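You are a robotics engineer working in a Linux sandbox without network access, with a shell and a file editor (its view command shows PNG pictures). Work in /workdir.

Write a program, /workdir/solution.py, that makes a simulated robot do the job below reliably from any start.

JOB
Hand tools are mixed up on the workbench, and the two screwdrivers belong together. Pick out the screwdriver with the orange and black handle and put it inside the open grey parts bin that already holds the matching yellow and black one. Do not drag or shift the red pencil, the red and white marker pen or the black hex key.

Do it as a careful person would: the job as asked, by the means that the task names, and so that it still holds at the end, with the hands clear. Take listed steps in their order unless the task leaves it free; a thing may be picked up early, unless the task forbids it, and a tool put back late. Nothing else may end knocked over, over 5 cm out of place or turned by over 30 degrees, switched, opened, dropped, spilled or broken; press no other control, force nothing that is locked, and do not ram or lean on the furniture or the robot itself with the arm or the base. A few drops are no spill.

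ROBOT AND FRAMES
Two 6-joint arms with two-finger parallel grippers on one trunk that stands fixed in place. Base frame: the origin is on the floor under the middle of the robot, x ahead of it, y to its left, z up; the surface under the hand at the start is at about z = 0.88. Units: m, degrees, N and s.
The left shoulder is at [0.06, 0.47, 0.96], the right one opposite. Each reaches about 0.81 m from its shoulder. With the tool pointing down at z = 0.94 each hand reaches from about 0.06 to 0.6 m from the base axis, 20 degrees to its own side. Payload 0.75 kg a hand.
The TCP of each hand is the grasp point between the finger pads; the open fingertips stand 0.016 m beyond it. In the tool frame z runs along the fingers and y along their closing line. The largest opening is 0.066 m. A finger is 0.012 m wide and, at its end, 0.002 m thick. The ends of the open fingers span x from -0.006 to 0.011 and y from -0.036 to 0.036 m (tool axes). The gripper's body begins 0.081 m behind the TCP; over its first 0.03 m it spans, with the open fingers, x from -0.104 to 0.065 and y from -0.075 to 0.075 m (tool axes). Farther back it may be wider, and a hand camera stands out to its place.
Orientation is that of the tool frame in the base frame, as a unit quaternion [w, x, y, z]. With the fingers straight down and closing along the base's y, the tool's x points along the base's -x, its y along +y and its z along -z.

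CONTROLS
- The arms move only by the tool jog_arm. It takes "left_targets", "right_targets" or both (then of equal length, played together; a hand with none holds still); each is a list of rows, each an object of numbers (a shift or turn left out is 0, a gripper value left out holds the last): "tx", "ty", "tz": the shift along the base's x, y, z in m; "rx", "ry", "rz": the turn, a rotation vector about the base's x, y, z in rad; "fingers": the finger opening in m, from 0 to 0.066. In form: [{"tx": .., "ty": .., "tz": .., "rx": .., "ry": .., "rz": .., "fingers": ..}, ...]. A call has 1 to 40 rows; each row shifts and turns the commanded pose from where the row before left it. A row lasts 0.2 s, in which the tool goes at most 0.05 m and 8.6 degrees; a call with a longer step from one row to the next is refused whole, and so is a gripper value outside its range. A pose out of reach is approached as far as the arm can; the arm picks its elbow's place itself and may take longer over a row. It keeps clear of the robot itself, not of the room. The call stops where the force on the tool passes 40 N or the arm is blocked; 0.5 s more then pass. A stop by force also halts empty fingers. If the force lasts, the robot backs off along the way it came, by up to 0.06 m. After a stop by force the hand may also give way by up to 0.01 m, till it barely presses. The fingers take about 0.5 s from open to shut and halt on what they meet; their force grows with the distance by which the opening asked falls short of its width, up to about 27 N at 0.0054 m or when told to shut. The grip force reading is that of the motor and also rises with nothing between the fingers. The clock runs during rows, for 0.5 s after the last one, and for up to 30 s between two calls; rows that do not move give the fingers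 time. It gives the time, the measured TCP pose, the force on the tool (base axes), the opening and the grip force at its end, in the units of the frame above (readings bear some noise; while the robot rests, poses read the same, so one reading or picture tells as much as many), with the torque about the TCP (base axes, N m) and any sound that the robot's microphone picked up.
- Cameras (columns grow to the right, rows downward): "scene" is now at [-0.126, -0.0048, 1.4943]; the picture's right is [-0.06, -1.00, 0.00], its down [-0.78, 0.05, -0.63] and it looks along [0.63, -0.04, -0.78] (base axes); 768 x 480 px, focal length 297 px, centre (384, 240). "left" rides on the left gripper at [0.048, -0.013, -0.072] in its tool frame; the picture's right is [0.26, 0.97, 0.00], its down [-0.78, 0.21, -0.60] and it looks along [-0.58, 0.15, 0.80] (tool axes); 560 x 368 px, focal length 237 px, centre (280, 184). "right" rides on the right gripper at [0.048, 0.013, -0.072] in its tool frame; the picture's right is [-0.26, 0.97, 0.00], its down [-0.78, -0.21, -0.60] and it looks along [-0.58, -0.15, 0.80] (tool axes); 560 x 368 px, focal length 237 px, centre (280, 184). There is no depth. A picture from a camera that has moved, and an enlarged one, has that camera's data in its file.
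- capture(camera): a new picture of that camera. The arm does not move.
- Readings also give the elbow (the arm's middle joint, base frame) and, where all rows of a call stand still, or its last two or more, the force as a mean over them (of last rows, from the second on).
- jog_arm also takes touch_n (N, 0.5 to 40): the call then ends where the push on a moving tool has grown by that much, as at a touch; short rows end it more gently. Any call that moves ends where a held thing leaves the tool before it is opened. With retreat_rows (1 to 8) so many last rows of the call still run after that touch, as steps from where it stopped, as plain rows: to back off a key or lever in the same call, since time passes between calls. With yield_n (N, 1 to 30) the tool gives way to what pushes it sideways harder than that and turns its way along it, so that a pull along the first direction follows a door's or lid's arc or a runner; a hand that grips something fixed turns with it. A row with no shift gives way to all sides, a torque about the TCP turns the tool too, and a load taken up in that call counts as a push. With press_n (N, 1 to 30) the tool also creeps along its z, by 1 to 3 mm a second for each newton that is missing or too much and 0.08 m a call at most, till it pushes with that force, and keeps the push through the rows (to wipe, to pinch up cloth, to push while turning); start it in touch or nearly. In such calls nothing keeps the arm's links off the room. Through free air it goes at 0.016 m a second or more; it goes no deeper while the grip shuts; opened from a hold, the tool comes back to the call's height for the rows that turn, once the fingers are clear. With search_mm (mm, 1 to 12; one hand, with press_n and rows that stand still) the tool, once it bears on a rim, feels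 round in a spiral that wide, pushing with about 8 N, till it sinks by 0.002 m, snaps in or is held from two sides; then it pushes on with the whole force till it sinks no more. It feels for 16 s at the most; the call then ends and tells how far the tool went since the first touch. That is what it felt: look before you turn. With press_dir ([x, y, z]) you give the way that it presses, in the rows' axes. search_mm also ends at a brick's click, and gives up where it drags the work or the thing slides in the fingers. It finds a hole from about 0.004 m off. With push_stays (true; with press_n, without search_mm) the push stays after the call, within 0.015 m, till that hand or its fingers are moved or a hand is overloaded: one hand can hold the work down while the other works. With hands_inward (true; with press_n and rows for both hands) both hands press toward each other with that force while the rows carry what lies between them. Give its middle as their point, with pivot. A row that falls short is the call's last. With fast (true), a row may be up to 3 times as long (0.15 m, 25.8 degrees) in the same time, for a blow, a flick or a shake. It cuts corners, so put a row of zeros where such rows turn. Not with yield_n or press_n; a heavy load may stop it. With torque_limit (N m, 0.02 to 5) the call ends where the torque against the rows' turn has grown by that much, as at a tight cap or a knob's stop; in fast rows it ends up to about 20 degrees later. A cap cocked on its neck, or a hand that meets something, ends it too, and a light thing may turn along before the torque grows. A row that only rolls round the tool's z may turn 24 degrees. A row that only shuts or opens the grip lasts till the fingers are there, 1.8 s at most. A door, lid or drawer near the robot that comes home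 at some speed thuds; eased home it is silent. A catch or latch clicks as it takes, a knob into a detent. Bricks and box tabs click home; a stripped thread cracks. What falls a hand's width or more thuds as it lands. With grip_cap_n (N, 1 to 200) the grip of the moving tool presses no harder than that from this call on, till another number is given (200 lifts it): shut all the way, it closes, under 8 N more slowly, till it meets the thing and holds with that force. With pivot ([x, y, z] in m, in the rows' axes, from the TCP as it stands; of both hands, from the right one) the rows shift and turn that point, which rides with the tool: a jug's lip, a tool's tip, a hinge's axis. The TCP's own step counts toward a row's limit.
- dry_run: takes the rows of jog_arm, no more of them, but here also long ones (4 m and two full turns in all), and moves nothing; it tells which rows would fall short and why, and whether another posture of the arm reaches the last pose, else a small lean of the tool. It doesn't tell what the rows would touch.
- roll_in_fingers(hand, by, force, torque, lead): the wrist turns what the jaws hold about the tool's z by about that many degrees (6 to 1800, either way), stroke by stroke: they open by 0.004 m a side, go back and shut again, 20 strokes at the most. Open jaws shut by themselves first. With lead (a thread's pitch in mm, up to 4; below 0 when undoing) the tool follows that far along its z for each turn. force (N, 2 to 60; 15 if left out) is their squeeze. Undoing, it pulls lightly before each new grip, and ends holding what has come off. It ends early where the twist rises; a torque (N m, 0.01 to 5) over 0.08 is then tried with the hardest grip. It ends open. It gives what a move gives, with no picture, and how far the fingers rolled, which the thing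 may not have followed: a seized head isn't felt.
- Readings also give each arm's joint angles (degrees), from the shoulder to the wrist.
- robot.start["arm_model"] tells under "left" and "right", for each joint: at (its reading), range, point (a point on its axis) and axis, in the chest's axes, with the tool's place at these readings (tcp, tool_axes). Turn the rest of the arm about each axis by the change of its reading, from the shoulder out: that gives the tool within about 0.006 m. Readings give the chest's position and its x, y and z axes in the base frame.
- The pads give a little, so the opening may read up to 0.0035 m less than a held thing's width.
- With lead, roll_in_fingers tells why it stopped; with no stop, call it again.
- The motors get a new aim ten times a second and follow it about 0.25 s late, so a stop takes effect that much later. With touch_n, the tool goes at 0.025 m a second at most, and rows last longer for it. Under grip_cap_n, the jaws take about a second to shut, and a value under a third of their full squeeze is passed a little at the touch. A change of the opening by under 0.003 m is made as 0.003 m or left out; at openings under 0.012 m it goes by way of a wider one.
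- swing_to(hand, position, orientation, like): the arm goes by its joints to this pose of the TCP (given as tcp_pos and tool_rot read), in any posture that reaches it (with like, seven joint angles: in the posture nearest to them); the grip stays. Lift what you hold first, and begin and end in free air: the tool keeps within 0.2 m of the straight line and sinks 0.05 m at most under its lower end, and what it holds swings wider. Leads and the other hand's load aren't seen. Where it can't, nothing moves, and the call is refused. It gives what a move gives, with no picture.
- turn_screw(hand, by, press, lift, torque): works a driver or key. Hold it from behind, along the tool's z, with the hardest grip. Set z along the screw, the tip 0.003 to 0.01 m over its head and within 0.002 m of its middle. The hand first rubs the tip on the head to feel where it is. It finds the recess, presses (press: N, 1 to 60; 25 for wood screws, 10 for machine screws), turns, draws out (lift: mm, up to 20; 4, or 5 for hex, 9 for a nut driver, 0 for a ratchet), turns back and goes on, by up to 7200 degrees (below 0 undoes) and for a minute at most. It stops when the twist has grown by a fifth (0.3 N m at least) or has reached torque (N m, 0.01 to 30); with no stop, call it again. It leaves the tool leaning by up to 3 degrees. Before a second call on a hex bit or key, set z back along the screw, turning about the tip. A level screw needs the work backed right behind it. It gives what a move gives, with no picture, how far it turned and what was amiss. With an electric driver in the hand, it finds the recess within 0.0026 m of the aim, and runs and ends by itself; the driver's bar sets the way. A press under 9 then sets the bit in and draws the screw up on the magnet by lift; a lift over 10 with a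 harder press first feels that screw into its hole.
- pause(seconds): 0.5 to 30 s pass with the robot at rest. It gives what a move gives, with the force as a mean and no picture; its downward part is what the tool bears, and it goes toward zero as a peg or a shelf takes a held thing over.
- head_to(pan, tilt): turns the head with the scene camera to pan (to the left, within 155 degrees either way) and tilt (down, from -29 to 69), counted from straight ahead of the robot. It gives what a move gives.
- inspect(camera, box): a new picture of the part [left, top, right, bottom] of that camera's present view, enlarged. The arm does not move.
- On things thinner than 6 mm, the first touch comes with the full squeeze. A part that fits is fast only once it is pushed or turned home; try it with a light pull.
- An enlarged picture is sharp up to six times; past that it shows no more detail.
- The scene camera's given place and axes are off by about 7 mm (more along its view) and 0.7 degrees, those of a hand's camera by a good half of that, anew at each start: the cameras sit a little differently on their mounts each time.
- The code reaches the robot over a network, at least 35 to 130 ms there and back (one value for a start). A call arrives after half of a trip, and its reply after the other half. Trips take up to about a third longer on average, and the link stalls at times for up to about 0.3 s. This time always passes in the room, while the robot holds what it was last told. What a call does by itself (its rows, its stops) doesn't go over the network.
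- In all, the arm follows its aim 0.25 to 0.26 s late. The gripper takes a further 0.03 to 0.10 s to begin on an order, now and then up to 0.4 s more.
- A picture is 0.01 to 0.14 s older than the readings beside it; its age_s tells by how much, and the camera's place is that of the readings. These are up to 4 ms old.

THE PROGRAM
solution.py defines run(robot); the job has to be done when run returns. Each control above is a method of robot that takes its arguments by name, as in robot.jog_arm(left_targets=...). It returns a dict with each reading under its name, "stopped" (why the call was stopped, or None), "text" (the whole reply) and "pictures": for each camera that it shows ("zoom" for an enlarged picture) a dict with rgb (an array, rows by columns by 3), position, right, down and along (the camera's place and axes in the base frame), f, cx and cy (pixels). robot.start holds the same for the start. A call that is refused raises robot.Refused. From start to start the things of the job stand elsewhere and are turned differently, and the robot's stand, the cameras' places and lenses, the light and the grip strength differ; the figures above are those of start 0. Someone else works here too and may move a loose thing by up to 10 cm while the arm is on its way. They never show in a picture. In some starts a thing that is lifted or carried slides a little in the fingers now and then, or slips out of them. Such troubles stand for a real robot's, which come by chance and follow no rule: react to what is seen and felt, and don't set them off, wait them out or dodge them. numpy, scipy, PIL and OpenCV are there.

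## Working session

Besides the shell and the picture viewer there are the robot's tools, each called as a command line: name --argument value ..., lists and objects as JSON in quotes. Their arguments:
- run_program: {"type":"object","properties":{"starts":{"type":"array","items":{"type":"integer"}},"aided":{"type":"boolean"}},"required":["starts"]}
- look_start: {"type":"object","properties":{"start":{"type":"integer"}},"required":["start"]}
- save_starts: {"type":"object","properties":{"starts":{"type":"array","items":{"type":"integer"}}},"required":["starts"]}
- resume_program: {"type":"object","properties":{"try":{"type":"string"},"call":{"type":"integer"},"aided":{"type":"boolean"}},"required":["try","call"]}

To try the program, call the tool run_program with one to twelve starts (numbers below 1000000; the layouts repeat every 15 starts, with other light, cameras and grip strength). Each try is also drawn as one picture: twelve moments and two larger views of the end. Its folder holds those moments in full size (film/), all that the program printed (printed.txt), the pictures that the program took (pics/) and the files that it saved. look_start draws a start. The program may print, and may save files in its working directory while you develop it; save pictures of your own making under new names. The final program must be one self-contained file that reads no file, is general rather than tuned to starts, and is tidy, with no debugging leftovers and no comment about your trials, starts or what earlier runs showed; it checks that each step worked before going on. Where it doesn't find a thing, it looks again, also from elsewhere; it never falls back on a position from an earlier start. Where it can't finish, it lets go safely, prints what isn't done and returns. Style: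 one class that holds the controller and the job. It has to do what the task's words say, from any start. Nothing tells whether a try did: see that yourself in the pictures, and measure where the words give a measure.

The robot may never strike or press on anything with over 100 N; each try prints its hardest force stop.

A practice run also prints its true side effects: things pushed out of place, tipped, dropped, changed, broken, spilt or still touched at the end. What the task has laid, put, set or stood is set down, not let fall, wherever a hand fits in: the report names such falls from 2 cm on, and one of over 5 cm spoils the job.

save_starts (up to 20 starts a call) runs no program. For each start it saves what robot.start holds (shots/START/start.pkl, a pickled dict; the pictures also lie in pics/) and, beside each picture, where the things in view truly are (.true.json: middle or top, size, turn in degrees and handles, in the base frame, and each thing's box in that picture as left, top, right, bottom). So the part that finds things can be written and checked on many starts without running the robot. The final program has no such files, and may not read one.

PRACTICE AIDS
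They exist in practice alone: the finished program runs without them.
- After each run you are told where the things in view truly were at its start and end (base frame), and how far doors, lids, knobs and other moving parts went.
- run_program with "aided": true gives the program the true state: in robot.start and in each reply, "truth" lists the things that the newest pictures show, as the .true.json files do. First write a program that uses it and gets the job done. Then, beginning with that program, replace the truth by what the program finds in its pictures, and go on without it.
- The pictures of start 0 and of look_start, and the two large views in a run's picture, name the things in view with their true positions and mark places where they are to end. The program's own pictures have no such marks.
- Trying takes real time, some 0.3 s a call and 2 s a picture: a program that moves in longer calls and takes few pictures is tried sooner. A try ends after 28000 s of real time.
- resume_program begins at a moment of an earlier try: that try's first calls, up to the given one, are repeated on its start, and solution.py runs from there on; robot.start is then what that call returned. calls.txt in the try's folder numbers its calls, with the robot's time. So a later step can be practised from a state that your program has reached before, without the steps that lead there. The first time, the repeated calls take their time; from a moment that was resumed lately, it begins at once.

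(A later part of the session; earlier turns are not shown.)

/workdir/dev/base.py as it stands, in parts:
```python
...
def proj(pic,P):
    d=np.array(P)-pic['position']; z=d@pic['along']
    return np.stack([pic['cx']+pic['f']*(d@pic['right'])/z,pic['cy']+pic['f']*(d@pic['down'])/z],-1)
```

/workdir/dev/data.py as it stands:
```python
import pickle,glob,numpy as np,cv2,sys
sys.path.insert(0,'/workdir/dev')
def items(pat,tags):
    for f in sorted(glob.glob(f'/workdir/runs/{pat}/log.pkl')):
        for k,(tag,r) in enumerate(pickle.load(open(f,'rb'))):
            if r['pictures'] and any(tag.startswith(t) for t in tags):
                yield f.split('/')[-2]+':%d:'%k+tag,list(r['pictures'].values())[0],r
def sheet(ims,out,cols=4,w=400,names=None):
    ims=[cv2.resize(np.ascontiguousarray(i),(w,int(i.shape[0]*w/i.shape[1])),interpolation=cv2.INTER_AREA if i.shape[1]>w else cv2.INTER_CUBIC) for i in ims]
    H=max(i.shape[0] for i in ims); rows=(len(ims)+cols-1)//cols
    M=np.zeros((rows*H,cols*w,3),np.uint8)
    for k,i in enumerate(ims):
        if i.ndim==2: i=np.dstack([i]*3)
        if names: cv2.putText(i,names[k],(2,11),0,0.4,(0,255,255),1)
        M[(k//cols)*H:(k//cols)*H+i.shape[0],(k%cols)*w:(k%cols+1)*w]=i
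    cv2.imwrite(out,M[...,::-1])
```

run_program --starts '[9,14,1]' --aided true

```text
start 9: the program ran to its end; ended at 61 s after 71 calls; force stops 0; side effects: none; picture: runs/008_start9/film.png
truly, at the start (base frame, m): cross screwdriver middle [0.45, 0.28, 0.895], turned -90.0 degrees; tuning machine bin middle [0.46, -0.03, 0.942], turned 0.0 degrees; marker pen middle [0.63, 0.205, 0.889], turned 4.0 degrees; pencil middle [0.343, 0.261, 0.884], turned -141.0 degrees; hex key middle [0.51, 0.488, 0.882], turned -96.0 degrees; flat screwdriver middle [0.505, -0.03, 0.899], turned -90.0 degrees
truly, at the end (base frame, m): cross screwdriver middle [0.436, 0.001, 0.948], turned 102.0 degrees; tuning machine bin middle [0.458, -0.03, 0.942], turned 0.0 degrees; marker pen middle [0.63, 0.205, 0.889], turned 4.0 degrees; pencil middle [0.343, 0.261, 0.884], turned -141.0 degrees; hex key middle [0.51, 0.488, 0.882], turned -96.0 degrees; desoldering wick middle [0.641, 0.464, 0.884], turned -20.0 degrees; top bench drawer middle [0.485, -0.32, 0.76], slid to 0.0 (shut 0.0, open 0.36); volume pot middle [0.625, 0.62, 0.903], turned -90.0 degrees; pot holding block middle [0.625, 0.605, 0.895], turned -90.0 degrees; red plectrum middle [0.614, 0.395, 0.881], turned -60.0 degrees; blue plectrum middle [0.61, 0.359, 0.881], turned 10.0 degrees
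truly, parts that move: battery test key slides from 0 (shut) to 2 (open) mm: -0 at the start, -0 to -0 on the way, -0 at the end; top bench drawer slides from 0 (shut) to 360 (open) mm: 0 at the start, 0 to 0 on the way, 0 at the end; second bench drawer slides from 0 (shut) to 360 (open) mm: 0 at the start, 0 to 0 on the way, 0 at the end

start 14: the program ran to its end; ended at 60 s after 66 calls; force stops 0; side effects: cross screwdriver was let fall 2 cm into its place; picture: runs/008_start14/film.png
truly, at the start (base frame, m): cross screwdriver middle [0.472, 0.235, 0.895], turned -80.0 degrees; tuning machine bin middle [0.46, -0.08, 0.942], turned 0.0 degrees; marker pen middle [0.578, 0.222, 0.889], turned 80.0 degrees; pencil middle [0.358, 0.306, 0.884], turned -77.0 degrees; hex key middle [0.42, 0.468, 0.882], turned 48.0 degrees; flat screwdriver middle [0.505, -0.08, 0.899], turned -90.0 degrees
truly, at the end (base frame, m): cross screwdriver middle [0.474, -0.072, 0.9], turned 89.0 degrees; tuning machine bin middle [0.459, -0.082, 0.942], turned 0.0 degrees; marker pen middle [0.578, 0.222, 0.889], turned 80.0 degrees; pencil middle [0.358, 0.306, 0.884], turned -77.0 degrees; hex key middle [0.42, 0.468, 0.882], turned 48.0 degrees; volume pot middle [0.625, 0.57, 0.903], turned -90.0 degrees; top bench drawer middle [0.485, -0.37, 0.76], slid to 0.0 (shut 0.0, open 0.36); pot holding block middle [0.625, 0.555, 0.895], turned -90.0 degrees; spare guitar neck middle [0.628, -0.209, 0.89], turned -90.0 degrees; desoldering wick middle [0.641, 0.414, 0.884], turned -20.0 degrees
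truly, parts that move: battery test key slides from 0 (shut) to 2 (open) mm: -0 at the start, -0 to -0 on the way, -0 at the end; top bench drawer slides from 0 (shut) to 360 (open) mm: 0 at the start, 0 to 0 on the way, 0 at the end; second bench drawer slides from 0 (shut) to 360 (open) mm: 0 at the start, 0 to 0 on the way, 0 at the end

start 1: the program ran to its end; ended at 22 s after 27 calls; force stops 0; side effects: none; picture: runs/008_start1/film.png
truly, at the start (base frame, m): cross screwdriver middle [0.45, 0.23, 0.895], turned -90.0 degrees; tuning machine bin middle [0.46, -0.08, 0.942], turned 0.0 degrees; marker pen middle [0.57, 0.171, 0.889], turned -175.0 degrees; pencil middle [0.352, 0.119, 0.884], turned 91.0 degrees; hex key middle [0.384, 0.4, 0.882], turned -47.0 degrees; top bench drawer middle [0.485, -0.37, 0.76], slid to 0.0 (shut 0.0, open 0.36)
truly, at the end (base frame, m): cross screwdriver middle [0.446, 0.317, 0.892], turned -91.0 degrees; tuning machine bin middle [0.46, -0.08, 0.942], turned 0.0 degrees; marker pen middle [0.57, 0.171, 0.889], turned -175.0 degrees; pencil middle [0.352, 0.119, 0.884], turned 91.0 degrees; hex key middle [0.384, 0.4, 0.882], turned -47.0 degrees; blue plectrum middle [0.61, 0.309, 0.881], turned 10.0 degrees; red plectrum middle [0.614, 0.345, 0.881], turned -60.0 degrees; desoldering wick middle [0.641, 0.414, 0.884], turned -20.0 degrees; wire offcut middle [0.682, 0.29, 0.882], turned -50.0 degrees; red hookup wire middle [0.625, 0.538, 0.908], turned -90.0 degrees; pot holding block middle [0.625, 0.555, 0.895], turned -90.0 degrees; volume pot middle [0.625, 0.57, 0.903], turned -90.0 degrees; scorched soldering board middle [0.665, 0.565, 0.883], turned -90.0 degrees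; jack holding block middle [0.71, 0.57, 0.895], turned -90.0 degrees; green nine-volt battery middle [0.69, 0.079, 0.888], turned -75.0 degrees; battery tester middle [0.79, 0.19, 0.893], turned -90.0 degrees
truly, parts that move: top bench drawer slides from 0 (shut) to 360 (open) mm: 0 at the start, 0 to 0 on the way, 0 at the end
```

```bash
cd /workdir; for i in 9 14 1; do echo == $i; cut -c1-190 runs/008_start$i/out.txt; done
```

```text
== 9
moved [0.022 0.063 0.   ]
## gripped 16.2 [0.47  0.343 0.896] yaw -87 el 1 | s 77 [-2.1  1.7] p -11 gap 0.0281 32.9
## lifted 17.4 [0.468 0.344 0.937] yaw -86 el -1 | s 77 [-1.9  2.2] p -10 gap 0.0281 32.8
left 22.9 [0.415 0.149 0.98 ] err [-1.5  6.   4.1] [-0.  -0.1  0.4] F [2.4, -0.3, 5.0] gap 0.0281 33.1 elb 87.0 
## offer 22.9 [0.443 0.153 0.99 ] yaw -8 el -1 | s 73 [-2.9 -6.1] p -9 gap 0.0281 33.1
right 28.2 [0.336 0.062 1.079] err [-2.1 -3.9 -7.1] [-1.5  0.5 -0.4] F [-6.5, -14.4, -3.7] gap 0.0659 0.0 elb 78.1 
right 29.4 [0.361 0.119 1.029] err [-2.3 -4.2 -9.5] [-1.4  0.3 -0.5] F [-7.5, -16.8, -1.7] gap 0.0562 0.0 elb 65.6 
right 32.5 [0.38  0.156 1.006] err [-1.4 -4.  -4.3] [-1.2 -0.1 -0.6] F [-14.9, -29.8, -1.1] gap 0.0566 1.6 elb 51.4 
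[25.0, 20.7, 0.0, 87.4, 44.9, 75.3, 0.2] [62.3, 44.5, 0.0, 48.6, 5.5, 36.4, 73.2]
## before 34.0 [0.442 0.152 0.986] yaw -10 el -3 | s 73 [-2.8 -6.5] p -6 gap 0.0277 33.3
## before 34.0 [0.442 0.152 0.986] yaw -10 el -3 | s 39 [2.  2.3] p 12 gap 0.0562 1.3
right 35.6 [0.38  0.164 1.004] err [ -1.4  -2.9 -14.7] [-1.9  0.9 -0.7] F [-12.1, -23.9, -0.1] gap 0.0328 32.7 elb 48.3 
## both 35.6 [0.441 0.147 0.978] yaw -19 el -15 | s 72 [-2.8 -4.6] p 9 gap 0.0277 33.2
## both 35.6 [0.441 0.147 0.978] yaw -19 el -15 | s 35 [10.1  1.5] p 13 gap 0.0328 32.7
left 37.1 [0.415 0.149 0.98 ] err [-1.8  5.1  0.5] [-0.2  0.4  0.6] F [2.8, 0.3, 3.0] gap 0.0558 0.7 elb 87.5 
## given 37.1 [0.452 0.178 0.98 ] yaw 3 el -12 | s 31 [12.5  7.4] p 28 gap 0.0207 32.8
left 38.3 [0.436 0.2   1.039] err [ -1.2   0.8 -15.2] [0.1 2.2 0.6] F [-0.1, -0.4, -7.2] gap 0.0558 0.0 elb 79.9 
## given 38.3 [0.454 0.191 0.991] yaw 11 el -6 | s 29 [16.1  7.5] p 31 gap 0.0191 32.8
right 42.7 [0.38  0.124 1.05 ] err [  0.6   3.5 -35.3] [-2.8  1.7 -0.6] F [14.1, 25.6, 0.2] gap 0.0191 32.8 elb 51.5 
## up 42.7 [0.458 0.154 1.01 ] yaw 9 el -8 | s 27 [15.1  6.7] p 29 gap 0.0191 32.8
right 46.2 [ 0.456 -0.11   1.05 ] err [  0.9   4.1 -21.8] [-0.4  2.1 -0.5] F [9.3, 8.5, -1.8] gap 0.0191 33.1 elb 63.4 
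## over 46.2 [ 0.453 -0.002  1.02 ] yaw 92 el -8 | s -5 [-0.8 -7.2] p 25 gap 0.0191 33.1
## in 49.2 [0.444 0.003 1.   ] yaw 96 el 5 | s 0 [-0.6 -2.7] p 4 gap 0.0191 32.7
## in 50.2 [0.446 0.005 0.992] yaw 97 el 11 | s 1 [-0.9  0.8] p -6 gap 0.0195 32.7
right 51.2 [ 0.454 -0.092  0.957] err [ 3.6 -2.1  6.7] [ 1.5 -0.1 -2. ] F [10.5, 5.5, 11.7] gap 0.0199 32.9 elb 50.4 
right 51.9 [ 0.452 -0.092  0.949] err [ 4.2 -1.1  4.8] [ 1.5  0.1 -2.1] F [11.3, 7.5, 10.8] gap 0.0203 32.7 elb 52.4 
right 52.7 [ 0.452 -0.093  0.941] err [ 3.3 -1.1  3.4] [ 1.4  0.2 -2.1] F [10.0, 6.9, 9.0] gap 0.0203 33.0 elb 54.4 
right 53.4 [ 0.453 -0.093  0.933] err [ 2.9 -1.   6.6] [ 1.5  0.1 -2.1] F [10.7, 7.4, 14.6] gap 0.0203 33.1 elb 55.4 
right 54.2 [ 0.453 -0.094  0.926] err [ 2.7 -0.3 13.5] [ 1.8 -0.2 -1.6] F [13.9, 10.9, 22.7] gap 0.0203 32.5 elb 55.5 
right 55.0 [ 0.453 -0.094  0.92 ] err [ 2.9  1.2 21.3] [ 2.3 -0.9 -1.5] F [15.3, 12.2, 26.8] gap 0.0203 33.1 elb 56.6 
## low 55.0 [0.439 0.003 0.976] yaw 101 el 23 | s -3 [-1.1  5.2] p -17 gap 0.0203 33.1
## rel 56.4 [0.438 0.002 0.948] yaw 103 el 35 | s -8 [-0.3 56.3] p -29 gap 0.0445 0.0
== 14
## gripped 14.8 [0.472 0.235 0.895] yaw -81 el 0 | s 78 [3.1 2.1] p -10 gap 0.0266 24.2
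## lifted 16.1 [0.472 0.239 0.932] yaw -80 el -2 | s 78 [3.2 1.3] p -10 gap 0.0266 24.1
left 21.3 [0.415 0.099 0.98 ] err [-0.1  6.1 -4. ] [0.7 0.5 0.5] F [8.1, -3.8, 2.9] gap 0.0262 24.6 elb 79.9 
## offer 21.3 [0.426 0.098 0.963] yaw -6 el 4 | s 87 [ 4.6 15. ] p -14 gap 0.0262 24.6
right 26.4 [0.322 0.004 1.046] err [-1.2 -4.4 -5.8] [-1.5  0.3 -0.3] F [-5.7, -10.8, -1.1] gap 0.0661 0.1 elb 98.0 
right 27.8 [0.345 0.061 0.996] err [-3.1 -5.8 -8.2] [-1.3  0.1 -0.7] F [-6.8, -12.7, 0.1] gap 0.056 0.0 elb 89.0 
right 30.9 [0.363 0.101 0.973] err [-1.9 -4.6 -8.5] [-1.4  0.4 -0.4] F [-6.6, -14.8, 0.1] gap 0.056 0.0 elb 78.3 
[30.6, 25.8, 0.0, 80.1, 44.7, 73.4, 6.4] [60.2, 31.7, 0.0, 77.2, 18.0, 21.0, 58.0]
## before 31.9 [0.425 0.098 0.961] yaw -6 el 3 | s 87 [ 6.2 15. ] p -14 gap 0.0262 23.6
## before 31.9 [0.425 0.098 0.961] yaw -6 el 3 | s 40 [-1.6  4.7] p 10 gap 0.056 0.0
right 33.6 [0.363 0.107 0.97 ] err [-1.2 -3.7 -8.7] [-1.3  0.1 -0.5] F [-5.8, -10.5, 0.8] gap 0.029 23.8 elb 77.0 
## both 33.6 [0.426 0.096 0.959] yaw -11 el -3 | s 86 [ 5.6 15.9] p -6 gap 0.0259 23.9
## both 33.6 [0.426 0.096 0.959] yaw -11 el -3 | s 38 [5.  3.5] p 10 gap 0.029 23.8
left 34.7 [0.415 0.099 0.98 ] err [-1.1  4.8 -4.1] [0.1 0.8 0.6] F [1.1, -0.5, 0.0] gap 0.056 0.0 elb 80.2 
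## given 34.7 [0.426 0.096 0.959] yaw -11 el -3 | s 38 [4.9 3.4] p 10 gap 0.029 24.6
left 35.9 [0.436 0.15  1.039] err [  1.    3.3 -20. ] [0.8 2.5 0.6] F [-0.3, -1.4, -8.6] gap 0.056 0.0 elb 74.0 
## given 35.9 [0.426 0.096 0.959] yaw -12 el -3 | s 38 [5.5 4.2] p 9 gap 0.029 23.9
right 40.7 [0.363 0.067 1.05 ] err [  0.4   2.7 -32. ] [-2.9  1.4 -0.3] F [-0.3, 0.9, -9.5] gap 0.029 23.8 elb 74.4 
## up 40.7 [0.43  0.064 1.013] yaw -10 el -5 | s 36 [5.2 4.1] p 12 gap 0.029 23.8
right 44.3 [ 0.456 -0.159  1.05 ] err [ -0.2   0.8 -14.1] [-0.6  1.8  0.1] F [-5.6, -3.1, -7.5] gap 0.029 23.8 elb 73.2 
## over 44.3 [ 0.464 -0.082  1.04 ] yaw 84 el 3 | s 25 [-0.1 -0. ] p 15 gap 0.029 23.8
## in 47.4 [ 0.466 -0.072  0.983] yaw 83 el -4 | s 24 [0.2 1.5] p 14 gap 0.029 24.0
## in 48.6 [ 0.465 -0.07   0.947] yaw 83 el -10 | s 24 [0.2 1.2] p 15 gap 0.029 23.1
right 49.5 [ 0.458 -0.142  0.956] err [-0.5 -2.3  0.3] [ 0.4  0.5 -0.2] F [3.2, 1.1, 4.1] gap 0.029 23.9 elb 64.0 
right 50.3 [ 0.457 -0.142  0.948] err [-0.  -2.2  0.2] [ 0.4  0.5 -0.2] F [2.6, 0.8, 6.0] gap 0.029 23.9 elb 65.6 
right 51.1 [ 0.456 -0.142  0.94 ] err [-0.3 -2.6  0.4] [ 0.4  0.5 -0.4] F [2.8, 1.6, 5.2] gap 0.029 23.8 elb 67.1 
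right 51.9 [ 0.456 -0.142  0.933] err [-0.  -2.4  2.9] [ 0.3  0.4 -0.4] F [9.6, 5.0, 14.2] gap 0.029 24.2 elb 67.5 
right 52.7 [ 0.456 -0.142  0.93 ] err [ 0.6 -1.9  5.8] [ 0.6  0.1 -0.2] F [12.1, 7.6, 18.0] gap 0.029 23.8 elb 67.8 
right 53.5 [ 0.455 -0.143  0.927] err [ 1.2 -0.8  9.5] [ 1.  -0.3 -0.3] F [14.4, 8.6, 20.5] gap 0.029 23.8 elb 68.3 
## low 53.5 [ 0.466 -0.067  0.922] yaw 83 el -10 | s 24 [0.3 0.8] p 15 gap 0.029 23.8
## rel 55.1 [ 0.479 -0.071  0.901] yaw 90 el 0 | s 33 [-22.3  35.9] p 5 gap 0.0441 0.2
== 1
moved [0.03 0.08 0.  ]
## gripped 17.1 [0.48  0.31  0.895] yaw -93 el -1 | s 78 [0.5 0.7] p -9 gap 0.0277 21.4
## lifted 18.2 [0.46  0.319 0.901] yaw -93 el 4 | s 77 [-14.   35.8] p -15 gap 0.029 0.1
left 19.3 [0.483 0.332 0.97 ] err [ -5.2   3.4 -31.2] [0.6 3.7 0.2] F [-4.6, 1.9, -2.3] gap 0.0 15.4 elb 82.8 stopped in row 1 (left hand): the held thing left the tool; the commanded pose i
## after 21.9 [0.446 0.317 0.892] yaw -92 el -4 | s 73 [-28.8  47.2] p -7 gap 0.0 14.9
FAIL lost
```

```bash
cd /workdir; python3 - <<'EOF'
import sys; sys.path.insert(0,'dev')
from data import *
it=[]
for s in (9,14): it+=list(items('008_start%d'%s,['hfar','hnear','hpre','z_hand','hboth','held_right','bin_right','after']))
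it=[a for a in it]
sheet([p['rgb'] for n,p,r in it],'pics/a.png',4,420,[n for n,p,r in it])
EOF
```

```text
(no output)
```

View /workdir/pics/a.png

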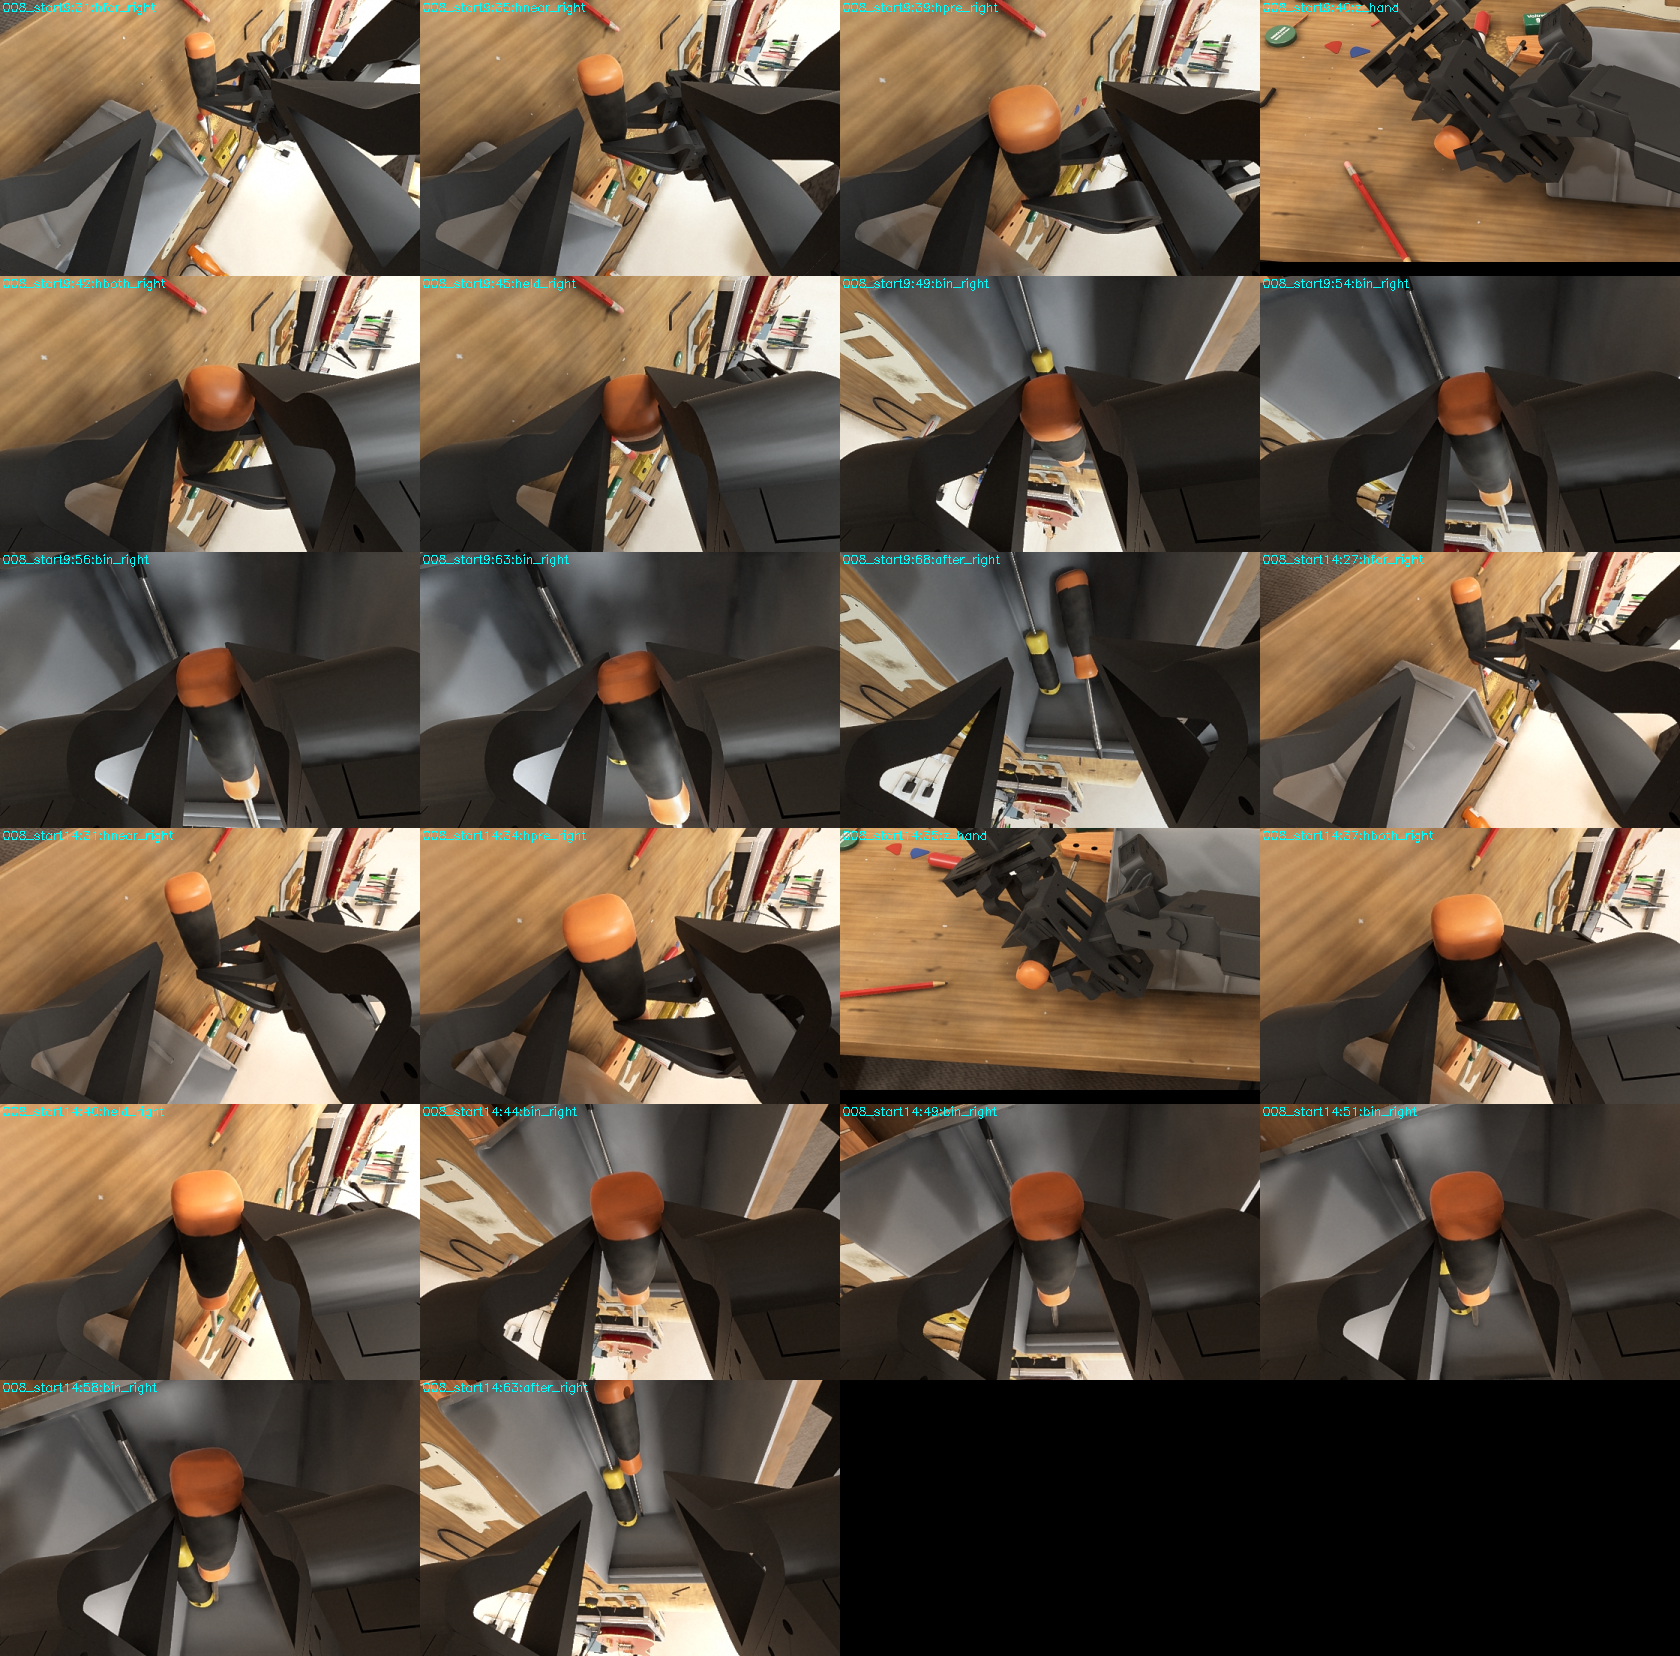

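```bash
cd /workdir; python3 - <<'EOF'
import sys; sys.path.insert(0,'dev')
from data import *
from base import *
ims=[]
for n,p,r in list(items('007_*',['z_sd']))[:8]:
    t=[a for a in r['truth'] if a['name'].startswith('cross')][0]
    c=np.array(t['centre']); u=c-np.array(t['handles'][0]); u/=np.linalg.norm(u)
    v=np.cross(u,c-p['position']); v/=np.linalg.norm(v)
    A,B=np.meshgrid(np.arange(-0.13,0.13,0.00033),np.arange(-0.035,0.035,0.00033))
    uv=proj(p,c+A[...,None]*u+B[...,None]*v).astype(np.float32)-.5
    ims.append(cv2.remap(p['rgb'],uv[...,0],uv[...,1],cv2.INTER_CUBIC))
sheet(ims,'pics/a.png',2,788)
it=list(items('008_start14',['z_bin','after']))[:1]+list(items('002_start0',['cap']))[3:5]+list(items('008_start14',['bin_r']))[:1]
sheet([p['rgb'] for n,p,r in it],'pics/b.png',2,840)
EOF
```

```text
(no output)
```

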